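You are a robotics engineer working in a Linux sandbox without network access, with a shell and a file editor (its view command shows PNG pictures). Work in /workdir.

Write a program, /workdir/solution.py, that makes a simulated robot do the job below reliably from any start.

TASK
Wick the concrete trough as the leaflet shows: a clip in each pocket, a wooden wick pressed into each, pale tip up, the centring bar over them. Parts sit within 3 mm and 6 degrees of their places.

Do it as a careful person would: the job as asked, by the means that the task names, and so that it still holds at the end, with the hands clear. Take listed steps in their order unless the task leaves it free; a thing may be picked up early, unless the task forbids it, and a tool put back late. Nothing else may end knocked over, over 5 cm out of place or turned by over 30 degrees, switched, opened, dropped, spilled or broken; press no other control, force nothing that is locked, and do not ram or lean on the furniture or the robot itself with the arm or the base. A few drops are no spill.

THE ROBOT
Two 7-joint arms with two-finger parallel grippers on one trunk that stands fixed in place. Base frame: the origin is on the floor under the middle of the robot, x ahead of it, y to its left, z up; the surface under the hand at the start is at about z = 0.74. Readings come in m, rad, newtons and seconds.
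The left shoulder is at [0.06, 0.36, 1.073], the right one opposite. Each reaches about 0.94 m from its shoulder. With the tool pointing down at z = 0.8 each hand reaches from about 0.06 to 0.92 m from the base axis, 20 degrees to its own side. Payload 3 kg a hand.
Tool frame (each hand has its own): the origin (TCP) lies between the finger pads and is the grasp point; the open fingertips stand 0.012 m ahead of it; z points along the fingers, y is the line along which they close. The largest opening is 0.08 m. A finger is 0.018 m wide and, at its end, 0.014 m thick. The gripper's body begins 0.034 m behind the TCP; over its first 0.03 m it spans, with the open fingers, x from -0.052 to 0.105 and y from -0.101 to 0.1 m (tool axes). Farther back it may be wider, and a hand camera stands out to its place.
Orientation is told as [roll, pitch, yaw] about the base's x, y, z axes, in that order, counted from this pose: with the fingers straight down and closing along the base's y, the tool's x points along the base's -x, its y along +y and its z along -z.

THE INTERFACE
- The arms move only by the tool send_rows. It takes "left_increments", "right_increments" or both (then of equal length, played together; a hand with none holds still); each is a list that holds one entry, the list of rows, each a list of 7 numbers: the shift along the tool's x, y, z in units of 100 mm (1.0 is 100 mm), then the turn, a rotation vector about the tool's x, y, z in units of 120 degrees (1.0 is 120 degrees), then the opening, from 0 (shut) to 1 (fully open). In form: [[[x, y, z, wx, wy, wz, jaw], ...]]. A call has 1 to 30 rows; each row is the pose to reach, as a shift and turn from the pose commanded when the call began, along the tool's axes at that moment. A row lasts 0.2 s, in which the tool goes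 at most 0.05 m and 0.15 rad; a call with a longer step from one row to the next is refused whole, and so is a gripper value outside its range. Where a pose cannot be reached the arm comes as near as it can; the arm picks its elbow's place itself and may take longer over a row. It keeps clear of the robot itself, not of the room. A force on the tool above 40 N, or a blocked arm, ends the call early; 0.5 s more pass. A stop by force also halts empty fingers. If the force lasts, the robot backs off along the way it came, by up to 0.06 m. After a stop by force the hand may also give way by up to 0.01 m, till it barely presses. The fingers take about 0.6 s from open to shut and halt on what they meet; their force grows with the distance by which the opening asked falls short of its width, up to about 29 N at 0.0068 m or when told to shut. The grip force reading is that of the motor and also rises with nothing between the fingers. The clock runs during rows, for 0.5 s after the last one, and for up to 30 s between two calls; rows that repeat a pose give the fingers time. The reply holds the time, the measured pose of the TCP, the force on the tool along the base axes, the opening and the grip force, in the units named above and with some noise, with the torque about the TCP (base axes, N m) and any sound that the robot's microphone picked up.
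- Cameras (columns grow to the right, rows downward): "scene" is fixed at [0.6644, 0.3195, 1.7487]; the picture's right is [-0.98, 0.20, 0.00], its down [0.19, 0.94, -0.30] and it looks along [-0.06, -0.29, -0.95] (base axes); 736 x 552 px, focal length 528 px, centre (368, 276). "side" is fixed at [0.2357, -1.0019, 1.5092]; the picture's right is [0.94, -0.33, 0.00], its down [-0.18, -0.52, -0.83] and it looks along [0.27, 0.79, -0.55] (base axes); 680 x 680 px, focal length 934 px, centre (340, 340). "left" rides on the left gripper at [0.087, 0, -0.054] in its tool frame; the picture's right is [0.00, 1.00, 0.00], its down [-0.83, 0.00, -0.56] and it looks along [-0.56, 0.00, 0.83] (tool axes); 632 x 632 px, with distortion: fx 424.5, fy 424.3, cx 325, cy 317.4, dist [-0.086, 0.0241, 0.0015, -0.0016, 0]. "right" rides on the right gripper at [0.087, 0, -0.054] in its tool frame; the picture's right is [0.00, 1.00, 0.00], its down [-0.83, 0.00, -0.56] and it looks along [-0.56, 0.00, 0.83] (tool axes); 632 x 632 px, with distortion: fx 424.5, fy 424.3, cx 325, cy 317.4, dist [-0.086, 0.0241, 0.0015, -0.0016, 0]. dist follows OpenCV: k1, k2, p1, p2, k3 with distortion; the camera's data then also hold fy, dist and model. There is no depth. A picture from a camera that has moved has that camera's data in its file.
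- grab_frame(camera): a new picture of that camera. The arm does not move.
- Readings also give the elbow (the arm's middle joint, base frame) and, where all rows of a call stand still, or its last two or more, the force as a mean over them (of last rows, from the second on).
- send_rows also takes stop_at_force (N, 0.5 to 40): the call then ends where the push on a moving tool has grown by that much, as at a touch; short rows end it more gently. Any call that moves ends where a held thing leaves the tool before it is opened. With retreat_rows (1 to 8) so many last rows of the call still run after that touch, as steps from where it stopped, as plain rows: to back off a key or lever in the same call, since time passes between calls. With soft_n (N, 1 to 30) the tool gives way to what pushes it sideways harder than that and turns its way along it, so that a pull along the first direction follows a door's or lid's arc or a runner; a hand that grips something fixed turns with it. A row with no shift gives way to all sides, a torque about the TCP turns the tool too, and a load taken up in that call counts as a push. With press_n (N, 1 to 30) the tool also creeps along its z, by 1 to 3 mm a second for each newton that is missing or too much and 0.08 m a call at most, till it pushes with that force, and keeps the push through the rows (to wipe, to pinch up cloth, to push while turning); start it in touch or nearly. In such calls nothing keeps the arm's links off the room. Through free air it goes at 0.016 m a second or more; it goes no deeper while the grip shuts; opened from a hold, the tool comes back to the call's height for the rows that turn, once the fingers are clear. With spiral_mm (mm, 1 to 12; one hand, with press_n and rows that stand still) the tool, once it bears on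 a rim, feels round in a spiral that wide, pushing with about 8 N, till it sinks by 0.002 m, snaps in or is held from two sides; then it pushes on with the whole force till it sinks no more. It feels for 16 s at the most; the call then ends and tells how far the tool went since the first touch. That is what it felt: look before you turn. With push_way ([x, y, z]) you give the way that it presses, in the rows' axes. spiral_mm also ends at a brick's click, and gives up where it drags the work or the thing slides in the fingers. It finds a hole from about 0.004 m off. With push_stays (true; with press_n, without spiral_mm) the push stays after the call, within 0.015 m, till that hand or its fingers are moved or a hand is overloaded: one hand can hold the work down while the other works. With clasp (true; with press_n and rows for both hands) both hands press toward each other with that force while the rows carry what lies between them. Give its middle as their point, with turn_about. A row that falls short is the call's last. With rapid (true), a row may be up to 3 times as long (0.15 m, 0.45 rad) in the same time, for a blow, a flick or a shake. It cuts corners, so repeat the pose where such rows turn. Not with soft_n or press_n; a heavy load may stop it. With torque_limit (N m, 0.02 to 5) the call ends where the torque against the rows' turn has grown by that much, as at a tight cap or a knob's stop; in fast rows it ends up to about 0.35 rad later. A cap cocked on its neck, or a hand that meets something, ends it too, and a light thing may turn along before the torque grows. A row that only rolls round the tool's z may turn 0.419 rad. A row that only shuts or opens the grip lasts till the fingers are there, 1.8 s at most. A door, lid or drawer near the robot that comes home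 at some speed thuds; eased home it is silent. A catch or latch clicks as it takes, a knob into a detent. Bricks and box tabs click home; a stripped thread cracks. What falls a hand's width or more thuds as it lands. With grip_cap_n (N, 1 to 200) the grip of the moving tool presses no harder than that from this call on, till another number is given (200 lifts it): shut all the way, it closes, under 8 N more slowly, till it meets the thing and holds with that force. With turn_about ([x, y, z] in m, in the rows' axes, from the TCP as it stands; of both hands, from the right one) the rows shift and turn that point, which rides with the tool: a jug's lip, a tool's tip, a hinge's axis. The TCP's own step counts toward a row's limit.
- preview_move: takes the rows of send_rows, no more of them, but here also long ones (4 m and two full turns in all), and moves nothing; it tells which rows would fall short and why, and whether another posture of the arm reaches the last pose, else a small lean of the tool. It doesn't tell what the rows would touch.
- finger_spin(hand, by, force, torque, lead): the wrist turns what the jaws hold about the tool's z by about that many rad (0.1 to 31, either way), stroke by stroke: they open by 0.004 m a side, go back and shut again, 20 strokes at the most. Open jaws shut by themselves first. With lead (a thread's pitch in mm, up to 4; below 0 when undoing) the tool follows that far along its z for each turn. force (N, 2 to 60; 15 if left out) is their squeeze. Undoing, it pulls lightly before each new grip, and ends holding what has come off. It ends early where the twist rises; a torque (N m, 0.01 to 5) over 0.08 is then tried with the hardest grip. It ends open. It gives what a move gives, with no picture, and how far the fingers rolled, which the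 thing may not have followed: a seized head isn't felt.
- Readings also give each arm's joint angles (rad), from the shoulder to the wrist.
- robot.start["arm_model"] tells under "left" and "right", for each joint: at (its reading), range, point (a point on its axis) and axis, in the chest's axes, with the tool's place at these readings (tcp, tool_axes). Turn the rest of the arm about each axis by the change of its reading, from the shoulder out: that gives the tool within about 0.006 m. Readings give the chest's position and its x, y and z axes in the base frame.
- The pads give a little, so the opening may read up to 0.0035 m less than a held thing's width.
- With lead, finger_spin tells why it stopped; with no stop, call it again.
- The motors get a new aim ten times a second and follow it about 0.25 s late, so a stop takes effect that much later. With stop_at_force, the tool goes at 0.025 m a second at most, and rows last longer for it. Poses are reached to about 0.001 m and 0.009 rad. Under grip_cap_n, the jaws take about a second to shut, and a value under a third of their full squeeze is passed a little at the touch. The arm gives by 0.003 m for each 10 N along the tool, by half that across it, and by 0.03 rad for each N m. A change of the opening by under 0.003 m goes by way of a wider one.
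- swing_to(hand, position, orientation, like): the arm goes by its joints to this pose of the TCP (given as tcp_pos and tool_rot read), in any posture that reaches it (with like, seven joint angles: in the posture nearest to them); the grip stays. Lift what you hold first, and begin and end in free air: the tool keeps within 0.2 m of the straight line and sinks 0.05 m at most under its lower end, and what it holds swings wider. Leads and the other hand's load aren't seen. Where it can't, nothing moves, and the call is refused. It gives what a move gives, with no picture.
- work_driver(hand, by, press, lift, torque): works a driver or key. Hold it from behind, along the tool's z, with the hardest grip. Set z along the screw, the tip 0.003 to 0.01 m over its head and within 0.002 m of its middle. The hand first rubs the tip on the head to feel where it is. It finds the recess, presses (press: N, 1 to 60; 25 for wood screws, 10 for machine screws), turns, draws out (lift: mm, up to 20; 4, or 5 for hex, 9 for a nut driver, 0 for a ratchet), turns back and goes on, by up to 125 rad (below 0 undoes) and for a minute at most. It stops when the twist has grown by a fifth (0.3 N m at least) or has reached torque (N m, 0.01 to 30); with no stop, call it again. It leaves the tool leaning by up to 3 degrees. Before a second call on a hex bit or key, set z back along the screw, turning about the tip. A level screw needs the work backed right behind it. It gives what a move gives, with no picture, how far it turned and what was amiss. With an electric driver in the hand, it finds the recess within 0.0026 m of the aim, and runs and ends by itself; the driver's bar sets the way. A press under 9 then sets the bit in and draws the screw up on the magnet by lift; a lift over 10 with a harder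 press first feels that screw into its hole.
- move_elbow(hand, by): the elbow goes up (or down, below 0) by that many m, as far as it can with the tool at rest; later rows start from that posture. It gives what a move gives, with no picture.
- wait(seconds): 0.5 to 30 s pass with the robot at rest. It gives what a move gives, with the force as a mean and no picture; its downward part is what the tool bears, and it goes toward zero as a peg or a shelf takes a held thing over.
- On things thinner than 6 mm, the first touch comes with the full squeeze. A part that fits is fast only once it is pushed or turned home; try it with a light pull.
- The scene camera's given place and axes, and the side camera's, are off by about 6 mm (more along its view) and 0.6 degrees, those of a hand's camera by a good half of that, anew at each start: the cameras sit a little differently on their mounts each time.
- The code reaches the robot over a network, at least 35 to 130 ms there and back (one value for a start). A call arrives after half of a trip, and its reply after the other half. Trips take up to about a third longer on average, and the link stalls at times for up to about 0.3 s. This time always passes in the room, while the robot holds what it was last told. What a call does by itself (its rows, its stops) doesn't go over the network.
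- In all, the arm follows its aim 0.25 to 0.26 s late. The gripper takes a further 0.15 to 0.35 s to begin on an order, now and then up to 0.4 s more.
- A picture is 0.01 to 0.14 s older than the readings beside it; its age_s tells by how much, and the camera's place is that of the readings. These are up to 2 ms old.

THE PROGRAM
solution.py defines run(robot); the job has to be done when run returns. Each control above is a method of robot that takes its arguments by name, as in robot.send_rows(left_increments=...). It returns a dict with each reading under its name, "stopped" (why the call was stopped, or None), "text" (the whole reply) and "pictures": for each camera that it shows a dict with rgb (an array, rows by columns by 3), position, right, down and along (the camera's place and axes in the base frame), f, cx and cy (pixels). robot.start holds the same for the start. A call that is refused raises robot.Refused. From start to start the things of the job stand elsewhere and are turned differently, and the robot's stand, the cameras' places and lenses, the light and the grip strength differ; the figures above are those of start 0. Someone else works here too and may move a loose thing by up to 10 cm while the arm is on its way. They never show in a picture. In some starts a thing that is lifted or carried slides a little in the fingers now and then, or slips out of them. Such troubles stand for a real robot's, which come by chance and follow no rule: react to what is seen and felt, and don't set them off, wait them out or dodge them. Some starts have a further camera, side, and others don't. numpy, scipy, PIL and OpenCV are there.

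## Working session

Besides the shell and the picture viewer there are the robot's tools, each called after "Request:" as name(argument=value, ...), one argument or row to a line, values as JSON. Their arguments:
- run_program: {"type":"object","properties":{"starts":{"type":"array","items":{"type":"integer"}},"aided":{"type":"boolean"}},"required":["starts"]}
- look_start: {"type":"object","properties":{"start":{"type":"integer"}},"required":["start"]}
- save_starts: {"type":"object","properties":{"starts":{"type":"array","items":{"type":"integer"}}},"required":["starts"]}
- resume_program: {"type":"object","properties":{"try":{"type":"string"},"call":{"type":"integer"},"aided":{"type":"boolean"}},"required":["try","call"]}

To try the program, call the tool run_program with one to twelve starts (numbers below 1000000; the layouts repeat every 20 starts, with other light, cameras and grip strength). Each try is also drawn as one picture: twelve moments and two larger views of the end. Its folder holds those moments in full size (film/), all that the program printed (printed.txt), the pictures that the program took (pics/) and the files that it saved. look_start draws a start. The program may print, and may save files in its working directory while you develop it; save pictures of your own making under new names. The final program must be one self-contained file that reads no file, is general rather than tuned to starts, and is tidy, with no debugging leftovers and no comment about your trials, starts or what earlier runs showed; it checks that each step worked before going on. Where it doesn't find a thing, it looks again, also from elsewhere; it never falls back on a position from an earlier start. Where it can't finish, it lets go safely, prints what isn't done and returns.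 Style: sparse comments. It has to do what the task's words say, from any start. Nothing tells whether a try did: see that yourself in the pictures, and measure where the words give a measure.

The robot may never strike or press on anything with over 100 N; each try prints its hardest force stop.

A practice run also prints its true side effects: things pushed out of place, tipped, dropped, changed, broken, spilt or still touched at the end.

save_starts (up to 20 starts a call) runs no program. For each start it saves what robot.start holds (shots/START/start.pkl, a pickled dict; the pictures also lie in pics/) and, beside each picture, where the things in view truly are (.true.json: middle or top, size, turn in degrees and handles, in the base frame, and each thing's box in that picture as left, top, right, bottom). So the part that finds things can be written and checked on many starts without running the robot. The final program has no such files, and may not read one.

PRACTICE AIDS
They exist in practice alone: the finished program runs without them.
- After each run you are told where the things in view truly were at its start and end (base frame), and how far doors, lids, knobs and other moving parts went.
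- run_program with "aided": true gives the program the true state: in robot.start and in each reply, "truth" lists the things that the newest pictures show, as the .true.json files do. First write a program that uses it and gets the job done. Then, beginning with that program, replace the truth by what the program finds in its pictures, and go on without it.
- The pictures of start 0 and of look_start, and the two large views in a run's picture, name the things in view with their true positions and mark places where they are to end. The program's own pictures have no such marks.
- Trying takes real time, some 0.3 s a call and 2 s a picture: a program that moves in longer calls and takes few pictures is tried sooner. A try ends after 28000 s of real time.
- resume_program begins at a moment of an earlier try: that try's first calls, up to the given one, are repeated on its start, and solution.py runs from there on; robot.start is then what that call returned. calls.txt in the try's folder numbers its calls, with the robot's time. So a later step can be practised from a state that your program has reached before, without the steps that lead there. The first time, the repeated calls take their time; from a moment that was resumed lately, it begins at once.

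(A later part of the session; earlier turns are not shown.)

```bash
cd /workdir && cat src/*.py > solution.py && python -c "import solution" && awk 'length>120' solution.py | wc -l && wc -l solution.py && python - <<'E'
import ast,re,collections
s=open('solution.py').read()
t=ast.parse(s)
names=[]
for n in ast.walk(t):
    if isinstance(n,(ast.FunctionDef,ast.ClassDef)): names.append(n.name)
for n in t.body:
    if isinstance(n,ast.Assign):
        for x in n.targets:
            for y in ast.walk(x):
                if isinstance(y,ast.Name): names.append(y.id)
    if isinstance(n,(ast.Import,ast.ImportFrom)):
        for a in n.names: names.append((a.asname or a.name).split('.')[0])
for n in names:
    if len(re.findall(r'\b'+re.escape(n)+r'\b',s))<2: print('unused',n)
E
grep -n '#' solution.py | head -80; grep -n 'truth\|open(\|pickle\|imwrite\|print(' solution.py
```

```text
0
1911 solution.py
unused run
unused __add__
41:# ---------------------------------------------------------------- geometry
230:# ---------------------------------------------------------------- the parts
305:# ---------------------------------------------------------------- pictures
500:# ---------------------------------------------------------------- finding things
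603:        # An empty pocket looks somewhat like the foot of an upright clip.
736:# ---------------------------------------------------------------- the arms
937:# ---------------------------------------------------------------- the bench
1102:# ---------------------------------------------------------------- grasps
1141:# With these the other hand takes over: a wick by its tip or its foot, the bar from its top or a side.
1157:# From these a part can be set on its foot or passed to the other hand.
1382:# ---------------------------------------------------------------- the job
1384:# Per part, in mm: how far it sinks from where it first meets its seat, how far short of home it counts as
1385:# having entered, and the offsets to try.
1393:# x, y and yaw of the left hand for looking over the table; the right hand mirrors them.
1412:    # moving and looking
1493:    # finding the large things
1555:    # fetching parts
1689:    # putting parts down
1837:    # the course of the job
1325:    def to_open(self, shape, place, grasps):
1356:                or self.to_open(shape, place, [held] if held else [*RESCUE_GRASPS[shape], *rough_grasps(shape, place)]))
1877:                print(f'Setback: {setback}.')
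1904:        print('Not done: ' + ', '.join(undone) + '.' if undone else 'The trough is wicked.')
```

```bash
cd /workdir && sed -n 1,520p solution.py
```

```text
"""Wick the concrete trough: a clip in each pocket, a wick pressed into each clip, the centring bar on top.

Parts are found by colour and measured by fitting their edges in the hand cameras, whose mounts are first
calibrated on the trough. Poses are 4 x 4 matrices in metres; shapes are written in millimetres.
"""
from collections import Counter, namedtuple
from contextlib import suppress
from functools import cached_property
from itertools import islice, product

import cv2
import numpy as np
from scipy import ndimage
from scipy.optimize import least_squares
from scipy.spatial.transform import Rotation

MM = 1e-3
DEG = np.pi / 180
TABLE = 0.74
UP = np.array([0.0, 0.0, 1.0])
SIDES = (-1, 1)
WORK_AREA = (0.2, 1.1, -0.75, 0.75)


class Setback(Exception):
    """A step did not work and may be tried again."""


class Slip(Setback):
    """The fingers have lost their load."""


class Cramp(Setback):
    """An arm cannot get where it should."""

    def __init__(self, arm):
        super().__init__(f'the {arm.side} arm did not get there')
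        self.arm = arm


# ---------------------------------------------------------------- geometry

def pose(position=(0, 0, 0), turn=(0, 0, 0)):
    out = np.eye(4)
    out[:3, :3] = turn if np.ndim(turn) == 2 else cv2.Rodrigues(np.array(turn, float))[0]
    out[:3, 3] = position
    return out


def inv(a):
    return pose(-a[:3, :3].T @ a[:3, 3], a[:3, :3].T)


def apply(a, points):
    return np.asarray(points) @ a[:3, :3].T + a[:3, 3]


def shifted(a, by):
    return pose(a[:3, 3] + by, a[:3, :3])


def rotvec(a):
    return Rotation.from_matrix(a[:3, :3]).as_rotvec()


def norm(v):
    return np.linalg.norm(v, axis=-1)


def unit(v):
    return v / (norm(v)[..., None] + 1e-12)


def distance(a, b):
    return norm(a[:3, 3] - b[:3, 3])


def heading(v):
    return np.arctan2(v[1], v[0])


def lean(a):
    return np.arccos(np.clip(a[2, 2], -1, 1))


def wrap(angle, middle=0.0):
    return (angle - middle + np.pi) % (2 * np.pi) - np.pi + middle


def on_table(x, y, yaw=0.0):
    return pose((x, y, TABLE), (0, 0, yaw))


def levelled(a):
    return on_table(a[0, 3], a[1, 3], heading(a[:3, 0]))


def with_level_axis(a, axis, most=np.pi):
    slope = np.clip(np.arctan2(a[2, axis], norm(a[:2, axis])), -most, most)
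    return pose(a[:3, 3], slope * unit(np.cross(UP, a[:3, axis]))) @ pose(turn=a[:3, :3])


HALF_TURN = pose(turn=(0, 0, np.pi))
TOOL_DOWN = pose(turn=(0, np.pi, 0))
CAMERA = pose((0.0868, 0, -0.0536), (0, -0.5963, 0)) @ pose(turn=(0, 0, np.pi / 2))


def either_way(place):
    return [place, place @ HALF_TURN]


def nearest_way(place, like):
    return place if place[:3, 0] @ like[:3, 0] > 0 else place @ HALF_TURN


def tool_pose(position, yaw=0.0, tilt=(0, 0, 0)):
    return pose(position, tilt) @ pose(turn=(0, 0, yaw)) @ TOOL_DOWN


def yaw_and_tilt(tool):
    back = -tool[:3, 2]
    tilt = unit(np.cross(UP, back)) * np.arccos(np.clip(back[2], -1, 1))
    return heading(-(pose(turn=-tilt) @ tool)[:3, 0]), tilt


class Boxes:
    """A solid made of oriented boxes."""

    def __init__(self, frames=(), halves=()):
        self.frames = np.reshape(frames, (-1, 4, 4))
        self.halves = np.reshape(halves, (-1, 3))

    def __add__(self, other):
        return Boxes(np.concatenate([self.frames, other.frames]), np.concatenate([self.halves, other.halves]))

    def at(self, place):
        return Boxes(place @ self.frames, self.halves)

    def grown(self, by):
        return Boxes(self.frames, self.halves + by)

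    def taller_than(self, z):
        tall = self.frames[:, 2, 3] + self.halves[:, 2] > z
        return Boxes(self.frames[tall], self.halves[tall])

    def corners(self):
        signs = np.array(list(product(SIDES, repeat=3)))
        return [apply(frame, signs * half) for frame, half in zip(self.frames, self.halves)]

    def lowest(self):
        return (self.frames[:, 2, 3] - (np.abs(self.frames[:, 2, :3]) * self.halves).sum(1)).min()

    def local(self, points):
        return (np.reshape(points, (1, -1, 3)) - self.frames[:, None, :3, 3]) @ self.frames[:, :3, :3]

    def contain(self, points):
        return (np.abs(self.local(points)) < self.halves[:, None]).all(2).any(0)

    def hide(self, points, eye):
        start = self.local(eye)
        way = self.local(points) - start + 1e-12
        a, b = (-self.halves[:, None] - start) / way, (self.halves[:, None] - start) / way
        enter, leave = np.minimum(a, b).max(2), np.maximum(a, b).min(2)
        return ((enter < leave) & (enter < 1) & (enter > 0)).any(0)

    def gap(self, other):
        """Least separation from another solid by the separating axis test; below 0 they overlap."""
        n, m = len(self.halves), len(other.halves)
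        if not n or not m:
            return np.inf
        a = np.broadcast_to(self.frames[:, None, :3, :3].swapaxes(2, 3), (n, m, 3, 3))
        b = np.broadcast_to(other.frames[None, :, :3, :3].swapaxes(2, 3), (n, m, 3, 3))
        crossed = np.cross(a[:, :, :, None], b[:, :, None]).reshape(n, m, 9, 3)
        axes = np.concatenate([a, b, unit(crossed + 1e-7 * UP)], 2)
        between = other.frames[None, :, :3, 3] - self.frames[:, None, :3, 3]
        apart = np.abs((axes * between[:, :, None]).sum(3))
        apart -= (np.abs(axes @ a.swapaxes(2, 3)) * self.halves[:, None, None]).sum(3)
        apart -= (np.abs(axes @ b.swapaxes(2, 3)) * other.halves[None, :, None]).sum(3)
        return apart.max(2).min()


def limits(extent):
    return sorted(extent) if np.ndim(extent) else (-extent, extent)


def box(x, y, z):
    """Each extent is a (from, to) pair or a half width."""
    ends = np.array([limits(x), limits(y), limits(z)]) * MM
    return Boxes(pose(ends.mean(1)), (ends[:, 1] - ends[:, 0]) / 2)


def union(solids):
    return sum(solids, Boxes())


def line(a, b, count, inset=0.0, shade=0):
    """Edge samples: a point, a direction and the brighter side (1 right, -1 left, 0 either)."""
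    a, b = np.array(a) * MM, np.array(b) * MM
    way = unit(b - a)
    points = np.linspace(a + way * inset * MM, b - way * inset * MM, 2 * count + 1)[1::2]
    return np.hstack([points, np.tile([*way, shade], (count, 1))])


def ring(x, y, z, along, across, inset=0.0, inside=0):
    x, y, shades = limits(x), limits(y), (inside, -inside)
    return np.vstack([line((x[0], v, z), (x[1], v, z), along, inset, -shade) for v, shade in zip(y, shades)]
                     + [line((u, y[0], z), (u, y[1], z), across, inset, shade) for u, shade in zip(x, shades)])


def posts(x, y, z, count):
    return np.vstack([line((u, v, z[0]), (u, v, z[1]), count) for u in limits(x) for v in limits(y)])


def fingers(opening):
    half = opening / 2 / MM
    return union(box(8.8, (s * half, s * (half + 13.4)), (-6, 11.5))
                 + box(10, (s * (half + 6), s * (half + 20)), (-15, -6))
                 + box(10.5, (s * (half + 10), s * (half + 26)), (-36, -15)) for s in SIDES)


HAND_BODY = (box(21, 103, (-125, -34)) + box((-53, -20), 18, (-83, -45)) + box(45, 45, (-290, -92))
             + box(30, (0, 95), (-155, -110)) + box((20, 85), 7, (-100, -68))
             + box(15, 14, (-28, 0)).at(CAMERA))


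def hand_solid(tool, opening):
    return (HAND_BODY + fingers(opening)).at(tool)


# ---------------------------------------------------------------- the parts

UNSEEN, MAT, GREY, WOOD, BROWN = range(5)


class Shape:
    """A part's solid and edges. The origin is the middle of its foot, with x along it and z up."""

    def __init__(self, name, colour, solid, edges, patch=None):
        self.name, self.colour, self.solid, self.edges = name, colour, solid, np.vstack(edges)
        self.patch = patch
        corners = np.vstack(solid.corners())
        self.middle = (corners.max(0) + corners.min(0)) / 2


PITCH, BLOCK_PITCH = 62, 50
RIM, FLOOR, POCKET_FLOOR = 46, 12.85, 7.3
CLIP_BASE, CLIP_TOP = 5, 22
WICK_PALE, WICK_TOP = 59, 66
BAR_UNDER, BAR_TOP = 9, 17
SLOT_FLOOR, BLOCK_TOP = 8, 26
PLACES = (-1, 0, 1)

TROUGH = Shape(
    'trough', GREY,
    box(107, 43, (0, FLOOR)) + union(box(103, (s * 37.1, s * 45.9), (0, RIM))
                                     + box((s * 101.1, s * 109.9), 40, (0, RIM)) for s in SIDES),
    [ring(109.87, 45.87, RIM, 30, 12, 10), ring(101.15, 37.1, RIM, 30, 12, 6)]
    + [ring((k * PITCH - 13.64, k * PITCH + 13.64), 9.62, FLOOR, 5, 4, 1) for k in PLACES],
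    patch=box(110, 46, (RIM, RIM)))
TROUGH_SIDES = Shape('trough', GREY, TROUGH.solid, [ring(100, y, RIM, 30, 0) for y in (37.1, 45.87)])
BLOCK = Shape(
    'wick block', WOOD, box(80, 30, (0, BLOCK_TOP)),
    [ring(80, 30, BLOCK_TOP, 30, 14), ring(80, 30, 0, 10, 4)],
    patch=box(80, 30, (BLOCK_TOP, BLOCK_TOP)))
BAR = Shape(
    'centring bar', WOOD,
    box(120.8, 14, (BAR_UNDER, BAR_TOP)) + union(box((s * 111, s * 120.8), 14, (0, 10)) for s in SIDES),
    [ring(120.8, 14, BAR_TOP, 60, 8), ring(120.8, 14, BAR_UNDER, 20, 0, 11), ring(120.8, 14, 0, 0, 4)]
    + [ring((k * PITCH - 12, k * PITCH + 12), 1.8, BAR_TOP, 10, 4, 0.8, -1) for k in PLACES],
    patch=box(121, 14, (BAR_TOP, BAR_TOP)))
WICK = Shape(
    'wick', BROWN, box(9.5, 0.8, (0, WICK_TOP)),
    [posts(9.5, 0.8, (0, WICK_TOP), 22)] + [ring(9.5, 0.8, z, 8, 2, 0.7) for z in (0, WICK_PALE, WICK_TOP)])
CLIP = Shape(
    'clip', GREY, box(13, 9, (0, CLIP_BASE)) + box(12, 2.8, (CLIP_BASE - 1, CLIP_TOP)),
    [ring(12.8, 8.8, 0.3, 8, 6, 1), ring(12.9, 8.9, CLIP_BASE - 0.3, 12, 9, 1), posts(12.7, 8.7, (1, 4), 2),
     ring(12, 2.7, CLIP_BASE, 6, 0), ring(12, 3.6, CLIP_TOP, 12, 0)]
    + [line((x, s * 2.7, CLIP_BASE), (x, s * 3.6, CLIP_TOP), 7) for x in (-12, 12) for s in SIDES])
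HELD_CLIP = Shape(
    'clip', GREY, box(1, 1, (1, 2)),
    [line((-12.8, -7, 0.3), (-12.8, 7, 0.3), 10), line((-11.3, -0.6, 19.9), (-11.3, 0.6, 19.9), 3, 0, -1)]
    + [edge for s in SIDES for edge in (
        line((-12, s * 9, 1.2), (-12, s * 9, 3.8), 4), line((-12, s * 2.6, 5), (-12, s * 3.67, 22), 10, 1, s),
        line((-12, s * 0.9, 17.8), (-12, s * 2.72, 22), 5, 0.8), line((12, s * 1.8, 19.9), (12, s * 2.72, 22), 4, 0.3),
        line((-5, s * 0.9, 17.8), (10, s * 0.9, 17.8), 8, 0, -s))])
LEAFLET = Shape(
    'leaflet', GREY,
    box(210, (0, 10), (-3, 302)).at(pose((0, -0.095, 0.003), (-29.2 * DEG, 0, 0))) + box(210, (-45, 97), (0, 85))
    + box(210, (10, 85), (0, 185)),
    [line((-210, -95, 3), (210, -95, 3), 50), line((-210, 52, 266), (210, 52, 266), 20)]
    + [line((x, -95, 3), (x, 52, 266), 30) for x in (-210, 210)],
    patch=box(210, (-96, -46), (0, 0)))
SEAT_HEIGHT = {CLIP: POCKET_FLOOR, WICK: POCKET_FLOOR + CLIP_BASE, BAR: RIM - BAR_UNDER}


def seat(shape, k):
    """Where a part belongs in the trough's frame."""
    return pose((k * PITCH * MM, 0, SEAT_HEIGHT[shape] * MM))


def block_seat(block, k):
    return block @ pose((k * BLOCK_PITCH * MM, 0, SLOT_FLOOR * MM))


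# ---------------------------------------------------------------- pictures

class View:
    """One picture with its camera. Hand cameras share their arm's calibrated mount."""

    def __init__(self, picture, arm=None):
        rgb = np.asarray(picture['rgb'], np.float32)
        axes = np.column_stack([picture['right'], picture['down'], picture['along']])
        self.given = pose(picture['position'], Rotation.from_matrix(axes).as_matrix())
        self.focal = np.array([picture['f'], picture.get('fy', picture['f'])])
        self.centre = np.array([picture['cx'], picture['cy']])
        self.lens = np.array(picture.get('dist', np.zeros(5)), float)
        self.size = np.array(rgb.shape[1::-1])
        self.arm = arm
        self.tool = self.given @ inv(CAMERA)
        self.fingers = fingers(arm.width).at(self.tool) if arm else Boxes()
        self.load = arm.load.solid.at(self.tool @ arm.in_hand).grown(1.5 * MM) if arm and arm.load else Boxes()
        self.tones = cv2.GaussianBlur(rgb, (0, 0), 0.7) + 12
        red, green, blue = cv2.split(np.log(cv2.GaussianBlur(rgb, (0, 0), 0.9) + 4))
        tint = np.dstack([red - green, red - blue])
        self.mat_tint = arm.mat_tint if arm else None
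        if self.mat_tint is None:
            greenish = (green - red > 0.12) & (2 * green - red - blue > 0.25)
            self.mat_tint = np.median(tint[greenish], 0) if greenish.any() else np.array([-0.25, -0.1])
        redness, warmth = cv2.split((tint - self.mat_tint).astype(np.float32))
        rust, mat = redness - 0.35 * warmth, redness < 0.11
        brown = (rust > np.median(rust[~mat]) + 0.085) & (redness > 0.48)
        self.colour = np.select([mat, brown, warmth > 0.45], [MAT, BROWN, WOOD], GREY).astype(np.uint8)

    @property
    def camera(self):
        return self.given @ self.arm.mount if self.arm else self.given

    def project(self, points, camera=None):
        local = apply(inv(self.camera if camera is None else camera), points)
        depth = np.maximum(local[..., 2], 1e-3)
        x, y = np.clip(local[..., 0] / depth, -9, 9), np.clip(local[..., 1] / depth, -9, 9)
        k1, k2, p1, p2 = self.lens[:4]
        r = np.minimum(x * x + y * y, 2)
        radial = 1 + r * (k1 + r * k2)
        bent = np.stack([x * radial + 2 * p1 * x * y + p2 * (r + 2 * x * x),
                         y * radial + 2 * p2 * x * y + p1 * (r + 2 * y * y)], -1)
        return bent * self.focal + self.centre

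    def to_plane(self, pixels, z):
        bent = (np.reshape(pixels, (-1, 1, 2)) - self.centre) / self.focal
        flat = cv2.undistortPoints(bent, np.eye(3), self.lens)[:, 0]
        rays = np.column_stack([flat, np.ones(len(flat))]) @ self.camera[:3, :3].T
        return self.camera[:3, 3] + rays * (z - self.camera[2, 3]) / np.minimum(rays[:, 2:], -1e-3)

    def frames(self, pixels, border=4):
        return ((pixels > border) & (pixels < self.size - 1 - border)).all(-1)

    def sees(self, points, cover=Boxes()):
        hidden = (self.fingers + self.load + cover).hide(points, self.camera[:3, 3])
        return self.frames(self.project(points)) & ~hidden

    def colours(self, cover=Boxes()):
        return np.where(self.outline((self.fingers + self.load).grown(4 * MM) + cover), UNSEEN, self.colour)

    def value_at(self, image, points):
        pixels = self.project(points)
        index = np.clip(np.rint(pixels), 0, self.size - 1).astype(int)
        return image[index[..., 1], index[..., 0]] * self.frames(pixels, 0)

    def colour_at(self, points, cover=Boxes()):
        return self.value_at(self.colours(cover), points)

    def scale_at(self, point):
        return self.focal[0] / max(apply(inv(self.camera), point)[2], 0.05)

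    def grain(self, blur):
        """Edge strength and direction at each pixel, as a vector at twice the angle of the edge's normal."""
        down, right = np.gradient(np.log(self.tones), axis=(0, 1))
        field = np.dstack([(right ** 2 - down ** 2).sum(2), (2 * right * down).sum(2)])
        return cv2.GaussianBlur(field / (norm(field)[..., None] + 0.006), (0, 0), max(blur, 0.5))

    @cached_property
    def fine_grain(self):
        return self.grain(0.8)

    def outline(self, solid):
        mask = np.zeros(self.colour.shape, np.uint8)
        for corners in solid.corners():
            points = np.linspace(corners[:, None], corners[None], 5).reshape(-1, 3)
            points = points[apply(inv(self.camera), points)[:, 2] > 0.02]
            if len(points):
                cv2.fillConvexPoly(mask, cv2.convexHull(np.rint(self.project(points)).astype(np.int32)), 1)
        return mask > 0

    def trace(self, edges, place):
        """Pixels and picture normals of edge samples."""
        pixels = self.project(apply(place, edges[:, :3]))
        along = unit(self.project(apply(place, edges[:, :3] + edges[:, 3:6] * 1e-4)) - pixels)
        return pixels, along[:, ::-1] * (-1, 1)

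    def nearest_edges(self, edges, place, reach):
        """Offsets along the normals to the best edge within reach, and whether there is one."""
        pixels, normals = self.trace(edges, place)
        steps = np.arange(-reach - 1, reach + 1.1, 0.5)
        profile = sample(self.tones, pixels[:, None] + steps[:, None] * normals[:, None], cv2.INTER_CUBIC)
        change = (profile[:, 2:] - profile[:, :-2]) / profile.mean((1, 2), keepdims=True)
        slope = norm(change) * (change.sum(2) * edges[:, 6:] >= 0)
        before, here, after = slope[:, :-2], slope[:, 1:-1], slope[:, 2:]
        steps = steps[2:-2]
        peaks = (here >= before) & (here > after) & (here > 0.04)
        merit = peaks * np.sqrt(np.minimum(here, 0.3)) * np.exp(-0.7 * (steps / reach) ** 2)
        best = np.arange(len(pixels)), merit.argmax(1)
        bend = np.minimum(before[best] - 2 * here[best] + after[best], -1e-6)
        return steps[best[1]] + np.clip(0.25 * (before[best] - after[best]) / bend, -0.5, 0.5), merit[best] > 0


def sample(image, pixels, method=cv2.INTER_LINEAR):
    return cv2.remap(image, pixels.astype(np.float32), None, method, borderMode=cv2.BORDER_REPLICATE)


def nudge(step):
    return pose(step[:3], step[3:])


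def slack(x, y, z, roll, pitch, yaw):
    """How far a fit may stray from its guess, in mm and degrees along the part's own axes."""
    return np.array([x * MM, y * MM, z * MM, roll * DEG, pitch * DEG, yaw * DEG])


STANDING = slack(20, 20, 1, 0.1, 0.1, 10)
ANYHOW = slack(20, 20, 20, 20, 20, 20)
MOUNT_SLACK = slack(4, 4, 4, 0.4, 0.4, 0.4)


def visible_edges(shape, place, view, cover=Boxes()):
    solid = shape.solid.grown(-0.25 * MM).at(place) + cover
    return shape.edges[view.sees(apply(place, shape.edges[:, :3]), solid)]


def fit(shape, guess, views, freedom=STANDING, reaches=(12, 8, 5, 3, 2, 2), cover=Boxes(), calibrate=None):
    """Move a shape until its edges lie on the pictures' edges; with calibrate, that arm's mount moves too."""
    place = guess
    spread = np.concatenate([freedom, MOUNT_SLACK]) if calibrate else freedom
    probes = [nudge(step) for step in np.eye(6) * 1e-5]
    for reach in reaches:
        slopes, misses = [np.zeros((0, len(spread)))], [np.zeros(0)]
        for view in views:
            edges = visible_edges(shape, place, view, cover)
            if not len(edges):
                continue
            pixels, normals = view.trace(edges, place)
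            offsets, found = view.nearest_edges(edges, place, reach)
            moved = [view.project(apply(place @ probe, edges[:, :3])) for probe in probes]
            if calibrate:
                moved += [view.project(apply(place, edges[:, :3]), view.camera @ probe) for probe in probes]
            slopes.append((((np.array(moved) - pixels) * normals).sum(2).T / 1e-5)[found])
            misses.append(offsets[found])
        slope, miss = np.vstack(slopes) * spread, np.concatenate(misses)
        strays = [inv(guess) @ place] + ([calibrate.mount] if calibrate else [])
        strayed = np.concatenate([np.r_[stray[:3, 3], rotvec(stray)] for stray in strays]) / spread
        step = np.zeros(len(spread))
        for scale in np.geomspace(reach, max(0.35, reach / 6), 6):
            weighted = slope.T / (1 + ((miss - slope @ step) / scale) ** 2) / max(1, reach / 2) ** 2
            step = np.linalg.solve(weighted @ slope + np.eye(len(step)), weighted @ miss - strayed)
        step *= spread
        place = place @ nudge(step[:6])
        if calibrate:
            calibrate.mount = calibrate.mount @ nudge(step[6:])
    return place


def support(shape, place, views, cover=Boxes(), within=1.0, least=0.1):
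    """The share of visible edges that the pictures show, lengthwise or crosswise, whichever is less."""
    hits, total = np.zeros(2), np.zeros(2)
    for view in views:
        edges = visible_edges(shape, place, view, cover)
        if len(edges):
            offsets, found = view.nearest_edges(edges, place, np.ceil(2 * within))
            hits += np.bincount(edges[:, 3] > 0.5, found & (np.abs(offsets) < within), 2)
            total += np.bincount(edges[:, 3] > 0.5, None, 2)
    every = np.bincount(shape.edges[:, 3] > 0.5)
    return (hits / np.maximum(total, least * np.maximum(every, 1)))[every > 0].min()


def calibrate_mount(arm, shape, views, places):
    """Find the camera's mount that brings the places seen from several sides together; return that place."""
    points = shape.edges[::8, :3]
    seen = [view.project(apply(place, points)) for view, place in zip(views, places)]
    spread = np.r_[STANDING, MOUNT_SLACK]

    def misses(x):
        place, mount = places[0] @ nudge((x * spread)[:6]), nudge((x * spread)[6:])
        return np.r_[x, np.ravel([v.project(apply(place, points), v.given @ mount) for v in views] - np.array(seen))]

    best = least_squares(misses, np.zeros(12)).x * spread
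    arm.mount = nudge(best[6:])
    return fit(shape, places[0] @ nudge(best[:6]), views, reaches=(6, 4, 3, 2, 2), calibrate=arm)


# ---------------------------------------------------------------- finding things

CELL = 0.004


def grid(z, cell=CELL):
    x, y = np.meshgrid(np.arange(*WORK_AREA[:2], cell), np.arange(*WORK_AREA[2:], cell), indexing='ij')
    return np.dstack([x, y, np.full_like(x, z)])


def rough_places(shape, views, count=4):
    """Places where the shape's patch of colour stands out from the mat in a plan made from all views."""
    points = grid(TABLE + shape.patch.frames[0, 2, 3])
    seen = np.array([view.colour_at(points) for view in views])
    bare = (seen == MAT).any(0).astype(np.float32)
    alike = (seen == shape.colour).any(0) * (1 - bare)
    inner_merit = np.where((seen == UNSEEN).all(0), np.float32(0.5), alike)
    half = shape.patch.halves[0, :2]
    size = int(norm(half + 0.016) / CELL)
    offsets = np.moveaxis(np.mgrid[-size:size + 1, -size:size + 1], 0, 2) * CELL
    yaws = np.arange(-180, 0, 3) * DEG
```

```bash
cd /workdir && cp solution.py final_v38.py && cp -r src src_v38
```

```text
(no output)
```

Request:
run_program(
  starts=[210,211,212,213,214,215,216,217,218,219],
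)

```text
start 210: the program ran to its end; ended at 641 s after 414 calls; force stops 0; side effects: none; picture: runs/038_start210/film.png
truly, at the start (base frame, m): concrete trough middle [0.518, 0.286, 0.763], turned -94.0 degrees; wick clip middle [0.676, 0.107, 0.751], turned 37.0 degrees; wick clip middle [0.621, 0.195, 0.751], turned -89.0 degrees; wick clip middle [0.682, 0.236, 0.751], turned -128.0 degrees; centring bar middle [0.506, 0.024, 0.748], turned 177.0 degrees; wooden wick middle [0.617, -0.201, 0.781], turned -87.0 degrees; wooden wick middle [0.619, -0.251, 0.781], turned -87.0 degrees; wooden wick middle [0.622, -0.301, 0.781], turned -87.0 degrees; wick block middle [0.621, -0.251, 0.753], turned -87.0 degrees
truly, at the end (base frame, m): concrete trough middle [0.517, 0.285, 0.763], turned -94.0 degrees; wick clip middle [0.517, 0.286, 0.758], turned 86.0 degrees; wick clip middle [0.521, 0.347, 0.758], turned -94.0 degrees; wick clip middle [0.512, 0.223, 0.758], turned -94.0 degrees; centring bar middle [0.517, 0.286, 0.785], turned 86.0 degrees; wooden wick middle [0.521, 0.347, 0.786], turned -94.0 degrees; wooden wick middle [0.517, 0.286, 0.786], turned -94.0 degrees; wooden wick middle [0.512, 0.223, 0.786], turned -94.0 degrees
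Setback: the clip is not where it was.
The trough is wicked.

start 211: the program ran to its end; ended at 903 s after 551 calls; force stops 0; side effects: none; picture: runs/038_start211/film.png
truly, at the start (base frame, m): concrete trough middle [0.487, 0.211, 0.763], turned 10.0 degrees; wick clip middle [0.772, 0.185, 0.751], turned -86.0 degrees; wick clip middle [0.653, 0.074, 0.751], turned 10.0 degrees; wick clip middle [0.684, 0.39, 0.751], turned 49.0 degrees; centring bar middle [0.404, -0.139, 0.748], turned -40.0 degrees; wooden wick middle [0.671, -0.096, 0.781], turned -89.0 degrees; wooden wick middle [0.672, -0.146, 0.781], turned -89.0 degrees; wooden wick middle [0.674, -0.196, 0.781], turned -89.0 degrees; wick block middle [0.673, -0.146, 0.753], turned -89.0 degrees; leaflet middle [0.822, -0.064, 0.873], turned -90.0 degrees; sealed wax carton middle [0.888, -0.45, 0.81], turned -96.0 degrees
truly, at the end (base frame, m): concrete trough middle [0.485, 0.211, 0.763], turned 10.0 degrees; wick clip middle [0.423, 0.2, 0.758], turned -170.0 degrees; wick clip middle [0.485, 0.211, 0.758], turned 10.0 degrees; wick clip middle [0.546, 0.222, 0.758], turned 10.0 degrees; centring bar middle [0.484, 0.21, 0.785], turned 10.0 degrees; wooden wick middle [0.423, 0.2, 0.786], turned 10.0 degrees; wooden wick middle [0.485, 0.211, 0.786], turned 10.0 degrees; wooden wick middle [0.546, 0.222, 0.786], turned -170.0 degrees
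Setback: the wick slipped out of the fingers.
The trough is wicked.

start 212: the program ran to its end; ended at 509 s after 356 calls; force stops 0; side effects: none; picture: runs/038_start212/film.png
truly, at the start (base frame, m): concrete trough middle [0.45, 0.04, 0.763], turned -104.0 degrees; wick clip middle [0.423, 0.243, 0.751], turned -60.0 degrees; wick clip middle [0.665, 0.2, 0.751], turned 34.0 degrees; wick clip middle [0.577, 0.102, 0.751], turned -17.0 degrees; centring bar middle [0.467, -0.236, 0.748], turned 82.0 degrees; wooden wick middle [0.606, -0.175, 0.781], turned -93.0 degrees; wooden wick middle [0.603, -0.225, 0.781], turned -93.0 degrees; wooden wick middle [0.601, -0.275, 0.781], turned -93.0 degrees; wick block middle [0.604, -0.225, 0.753], turned -93.0 degrees; leaflet middle [0.843, 0.08, 0.873], turned -100.0 degrees; wooden lid middle [0.888, 0.47, 0.819], turned -96.0 degrees; candle middle [0.888, 0.47, 0.78], turned -96.0 degrees
truly, at the end (base frame, m): concrete trough middle [0.45, 0.04, 0.763], turned -104.0 degrees; wick clip middle [0.465, 0.1, 0.758], turned -104.0 degrees; wick clip middle [0.434, -0.02, 0.758], turned 76.0 degrees; wick clip middle [0.45, 0.04, 0.758], turned -104.0 degrees; centring bar middle [0.45, 0.041, 0.785], turned 75.0 degrees; wooden wick middle [0.434, -0.02, 0.786], turned -104.0 degrees; wooden wick middle [0.45, 0.04, 0.786], turned -104.0 degrees; wooden wick middle [0.465, 0.1, 0.786], turned -104.0 degrees
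The trough is wicked.

start 213: the program ran to its end; ended at 611 s after 396 calls; force stops 0; side effects: none; picture: runs/038_start213/film.png
truly, at the start (base frame, m): concrete trough middle [0.644, 0.063, 0.763], turned 159.0 degrees; wick clip middle [0.513, 0.324, 0.751], turned 79.0 degrees; wick clip middle [0.697, 0.273, 0.751], turned 137.0 degrees; wick clip middle [0.904, 0.215, 0.751], turned 142.0 degrees; centring bar middle [0.59, -0.235, 0.748], turned 86.0 degrees; wooden wick middle [0.71, -0.081, 0.781], turned -76.0 degrees; wooden wick middle [0.722, -0.13, 0.781], turned -76.0 degrees; wooden wick middle [0.734, -0.179, 0.781], turned -76.0 degrees; wick block middle [0.723, -0.13, 0.753], turned -76.0 degrees; leaflet middle [0.936, -0.064, 0.873], turned -99.0 degrees; sealed wax carton middle [0.988, -0.45, 0.81], turned -96.0 degrees
truly, at the end (base frame, m): concrete trough middle [0.638, 0.063, 0.763], turned 158.0 degrees; wick clip middle [0.58, 0.086, 0.758], turned 158.0 degrees; wick clip middle [0.696, 0.04, 0.758], turned 158.0 degrees; wick clip middle [0.638, 0.063, 0.758], turned 157.0 degrees; centring bar middle [0.637, 0.064, 0.785], turned 158.0 degrees; wooden wick middle [0.58, 0.086, 0.786], turned -22.0 degrees; wooden wick middle [0.638, 0.063, 0.786], turned -22.0 degrees; wooden wick middle [0.696, 0.04, 0.786], turned -22.0 degrees
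The trough is wicked.

start 214: the program ran to its end; ended at 683 s after 434 calls; force stops 0; side effects: none; picture: runs/038_start214/film.png
truly, at the start (base frame, m): concrete trough middle [0.527, 0.124, 0.763], turned 8.0 degrees; wick clip middle [0.616, -0.009, 0.751], turned 17.0 degrees; wick clip middle [0.576, 0.31, 0.751], turned -53.0 degrees; wick clip middle [0.431, 0.408, 0.751], turned -94.0 degrees; centring bar middle [0.394, -0.163, 0.748], turned 95.0 degrees; wooden wick middle [0.57, -0.225, 0.781], turned -57.0 degrees; wooden wick middle [0.597, -0.267, 0.781], turned -57.0 degrees; wooden wick middle [0.624, -0.309, 0.781], turned -57.0 degrees; wick block middle [0.598, -0.267, 0.753], turned -57.0 degrees; leaflet middle [0.845, 0.03, 0.873], turned -86.0 degrees; wooden lid middle [0.888, 0.42, 0.819], turned -96.0 degrees
truly, at the end (base frame, m): concrete trough middle [0.526, 0.124, 0.763], turned 8.0 degrees; wick clip middle [0.588, 0.133, 0.758], turned 7.0 degrees; wick clip middle [0.527, 0.124, 0.758], turned 8.0 degrees; wick clip middle [0.465, 0.117, 0.758], turned 8.0 degrees; centring bar middle [0.526, 0.124, 0.785], turned 8.0 degrees; wooden wick middle [0.588, 0.133, 0.786], turned -173.0 degrees; wooden wick middle [0.527, 0.124, 0.786], turned -172.0 degrees; wooden wick middle [0.465, 0.117, 0.786], turned -172.0 degrees
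Setback: the clip slipped out of the fingers.
The trough is wicked.

start 215: the program ran to its end; ended at 570 s after 384 calls; force stops 0; side effects: none; picture: runs/038_start215/film.png
truly, at the start (base frame, m): concrete trough middle [0.544, 0.079, 0.763], turned -151.0 degrees; wick clip middle [0.561, -0.111, 0.751], turned 79.0 degrees; wick clip middle [0.667, 0.221, 0.751], turned -122.0 degrees; wick clip middle [0.699, 0.16, 0.751], turned -11.0 degrees; centring bar middle [0.42, -0.187, 0.748], turned -172.0 degrees; wooden wick middle [0.683, -0.176, 0.781], turned -70.0 degrees; wooden wick middle [0.7, -0.223, 0.781], turned -70.0 degrees; wooden wick middle [0.717, -0.27, 0.781], turned -70.0 degrees; wick block middle [0.701, -0.222, 0.753], turned -70.0 degrees; sealed wax carton middle [0.888, -0.45, 0.81], turned -96.0 degrees
truly, at the end (base frame, m): concrete trough middle [0.491, 0.159, 0.763], turned -158.0 degrees; wick clip middle [0.548, 0.182, 0.758], turned -158.0 degrees; wick clip middle [0.491, 0.159, 0.758], turned -158.0 degrees; wick clip middle [0.433, 0.135, 0.758], turned -158.0 degrees; centring bar middle [0.491, 0.159, 0.785], turned -158.0 degrees; wooden wick middle [0.548, 0.182, 0.786], turned -158.0 degrees; wooden wick middle [0.491, 0.159, 0.786], turned -158.0 degrees; wooden wick middle [0.433, 0.135, 0.786], turned -158.0 degrees
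Setback: the trough is not where it was.
The trough is wicked.

start 216: the program ran to its end; ended at 520 s after 361 calls; force stops 0; side effects: none; picture: runs/038_start216/film.png
truly, at the start (base frame, m): concrete trough middle [0.494, 0.131, 0.763], turned -11.0 degrees; wick clip middle [0.608, -0.067, 0.751], turned 112.0 degrees; wick clip middle [0.706, 0.056, 0.751], turned 150.0 degrees; wick clip middle [0.583, 0.244, 0.751], turned 6.0 degrees; centring bar middle [0.493, -0.186, 0.748], turned 116.0 degrees; wooden wick middle [0.709, -0.133, 0.781], turned -71.0 degrees; wooden wick middle [0.725, -0.18, 0.781], turned -71.0 degrees; wooden wick middle [0.741, -0.227, 0.781], turned -71.0 degrees; wick block middle [0.726, -0.18, 0.753], turned -71.0 degrees; leaflet middle [0.849, 0.208, 0.873], turned -88.0 degrees
truly, at the end (base frame, m): concrete trough middle [0.494, 0.131, 0.763], turned -11.0 degrees; wick clip middle [0.493, 0.131, 0.758], turned 169.0 degrees; wick clip middle [0.555, 0.12, 0.758], turned 169.0 degrees; wick clip middle [0.433, 0.143, 0.758], turned -10.0 degrees; centring bar middle [0.494, 0.13, 0.785], turned 170.0 degrees; wooden wick middle [0.433, 0.142, 0.786], turned -10.0 degrees; wooden wick middle [0.493, 0.131, 0.786], turned -11.0 degrees; wooden wick middle [0.555, 0.12, 0.786], turned -11.0 degrees
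The trough is wicked.

start 217: the program ran to its end; ended at 493 s after 355 calls; force stops 0; side effects: none; picture: runs/038_start217/film.png
truly, at the start (base frame, m): concrete trough middle [0.567, 0.185, 0.763], turned 69.0 degrees; wick clip middle [0.558, 0.034, 0.751], turned 128.0 degrees; wick clip middle [0.751, 0.294, 0.751], turned 164.0 degrees; wick clip middle [0.434, 0.395, 0.751], turned -79.0 degrees; centring bar middle [0.619, -0.315, 0.748], turned -178.0 degrees; wooden wick middle [0.667, 0.016, 0.781], turned -98.0 degrees; wooden wick middle [0.66, -0.034, 0.781], turned -98.0 degrees; wooden wick middle [0.653, -0.083, 0.781], turned -98.0 degrees; wick block middle [0.661, -0.034, 0.753], turned -98.0 degrees
truly, at the end (base frame, m): concrete trough middle [0.567, 0.184, 0.763], turned 69.0 degrees; wick clip middle [0.567, 0.184, 0.758], turned 69.0 degrees; wick clip middle [0.545, 0.126, 0.758], turned 69.0 degrees; wick clip middle [0.589, 0.243, 0.758], turned -111.0 degrees; centring bar middle [0.566, 0.184, 0.785], turned -111.0 degrees; wooden wick middle [0.567, 0.184, 0.786], turned -111.0 degrees; wooden wick middle [0.545, 0.126, 0.786], turned -111.0 degrees; wooden wick middle [0.589, 0.243, 0.786], turned -111.0 degrees
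The trough is wicked.

start 218: the program ran to its end; ended at 753 s after 482 calls; force stops 0; side effects: none; picture: runs/038_start218/film.png
truly, at the start (base frame, m): concrete trough middle [0.726, 0.08, 0.763], turned 71.0 degrees; wick clip middle [0.725, 0.282, 0.751], turned 3.0 degrees; wick clip middle [0.651, 0.278, 0.751], turned 161.0 degrees; wick clip middle [0.597, 0.148, 0.751], turned 178.0 degrees; centring bar middle [0.48, 0.032, 0.748], turned 90.0 degrees; wooden wick middle [0.658, -0.201, 0.781], turned -81.0 degrees; wooden wick middle [0.666, -0.251, 0.781], turned -81.0 degrees; wooden wick middle [0.674, -0.3, 0.781], turned -81.0 degrees; wick block middle [0.667, -0.251, 0.753], turned -81.0 degrees
truly, at the end (base frame, m): concrete trough middle [0.725, 0.08, 0.763], turned 71.0 degrees; wick clip middle [0.704, 0.021, 0.758], turned -108.0 degrees; wick clip middle [0.745, 0.139, 0.758], turned 71.0 degrees; wick clip middle [0.724, 0.079, 0.758], turned 71.0 degrees; centring bar middle [0.724, 0.08, 0.785], turned 71.0 degrees; wooden wick middle [0.745, 0.139, 0.786], turned -109.0 degrees; wooden wick middle [0.724, 0.079, 0.786], turned -108.0 degrees; wooden wick middle [0.704, 0.021, 0.786], turned -109.0 degrees
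Setback: the clip slipped out of the fingers.
Setback: the left arm was stopped.
The trough is wicked.

start 219: the program ran to its end; ended at 595 s after 385 calls; force stops 0; side effects: none; picture: runs/038_start219/film.png
truly, at the start (base frame, m): concrete trough middle [0.609, 0.072, 0.763], turned 152.0 degrees; wick clip middle [0.779, 0.061, 0.751], turned 21.0 degrees; wick clip middle [0.71, 0.261, 0.751], turned 47.0 degrees; wick clip middle [0.587, 0.272, 0.751], turned -155.0 degrees; centring bar middle [0.431, -0.22, 0.748], turned -44.0 degrees; wooden wick middle [0.665, -0.215, 0.781], turned -101.0 degrees; wooden wick middle [0.655, -0.264, 0.781], turned -101.0 degrees; wooden wick middle [0.646, -0.313, 0.781], turned -101.0 degrees; wick block middle [0.656, -0.264, 0.753], turned -101.0 degrees; leaflet middle [0.921, 0.016, 0.873], turned -90.0 degrees
truly, at the end (base frame, m): concrete trough middle [0.604, 0.071, 0.763], turned 152.0 degrees; wick clip middle [0.549, 0.101, 0.758], turned -28.0 degrees; wick clip middle [0.659, 0.042, 0.758], turned 151.0 degrees; wick clip middle [0.604, 0.072, 0.758], turned 152.0 degrees; centring bar middle [0.604, 0.071, 0.785], turned -28.0 degrees; wooden wick middle [0.549, 0.101, 0.786], turned -28.0 degrees; wooden wick middle [0.604, 0.072, 0.786], turned -28.0 degrees; wooden wick middle [0.659, 0.042, 0.786], turned -29.0 degrees
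Setback: the clip is not where it was.
The trough is wicked.
```

View /workdir/runs/038_start218/film.png

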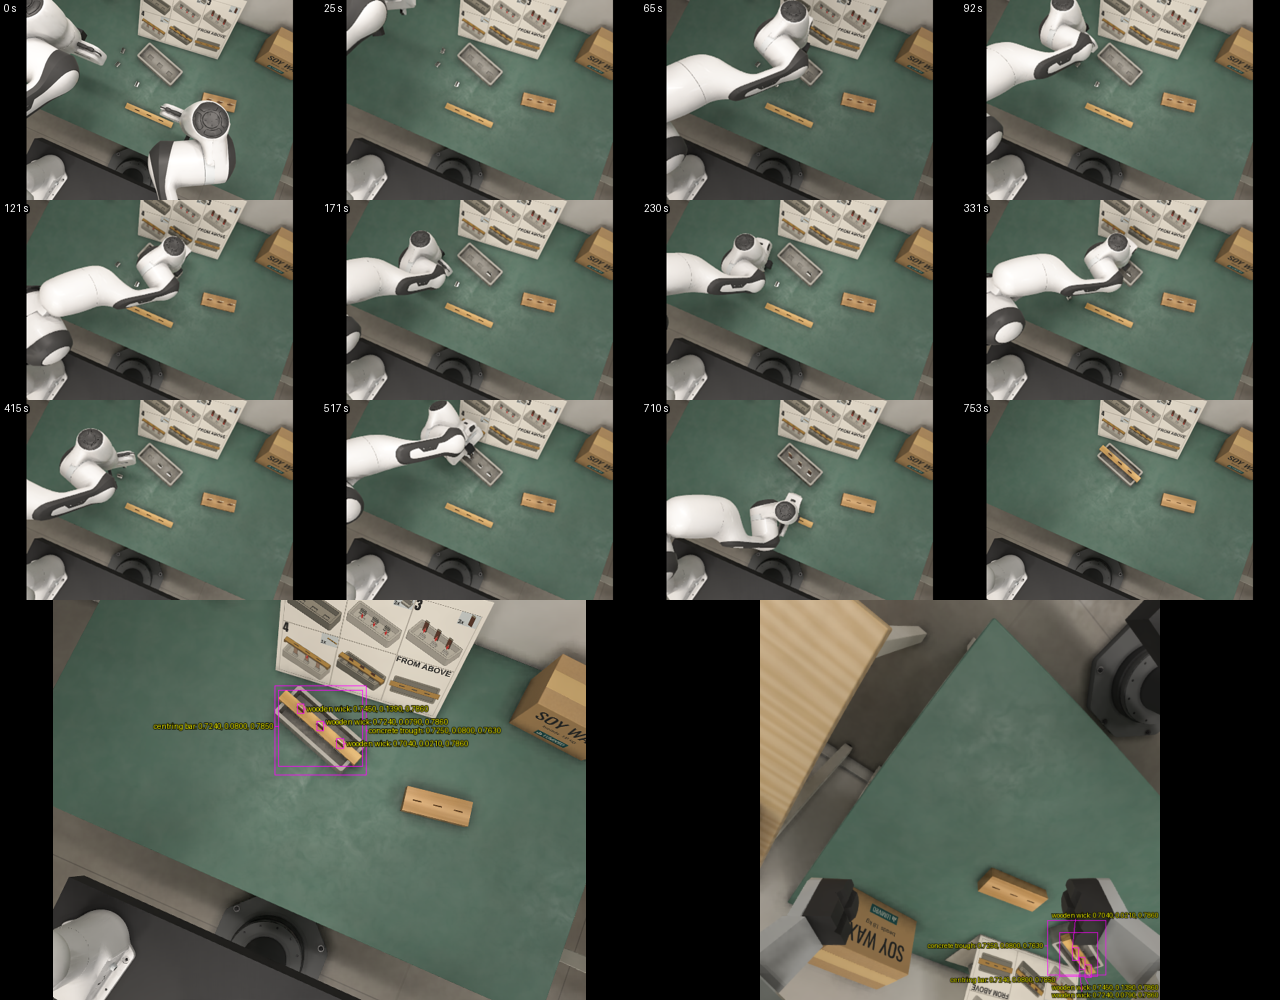

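```bash
cd /workdir && ls runs/038_start218 && cat runs/038_start218/printed.txt && grep -n -i 'stop\|block\|left the' runs/038_start218/calls.txt | grep -v stop_at_force | head -20; head -5 runs/038_start218/calls.txt
```

```text
calls.txt
film
film.png
pics
printed.txt
solution.py
Setback: the clip slipped out of the fingers.
Setback: the left arm was stopped.
The trough is wicked.
1 0.2 s preview_move
2 2.0 s send_rows
3 2.1 s grab_frame
4 2.2 s preview_move
5 4.6 s send_rows
```

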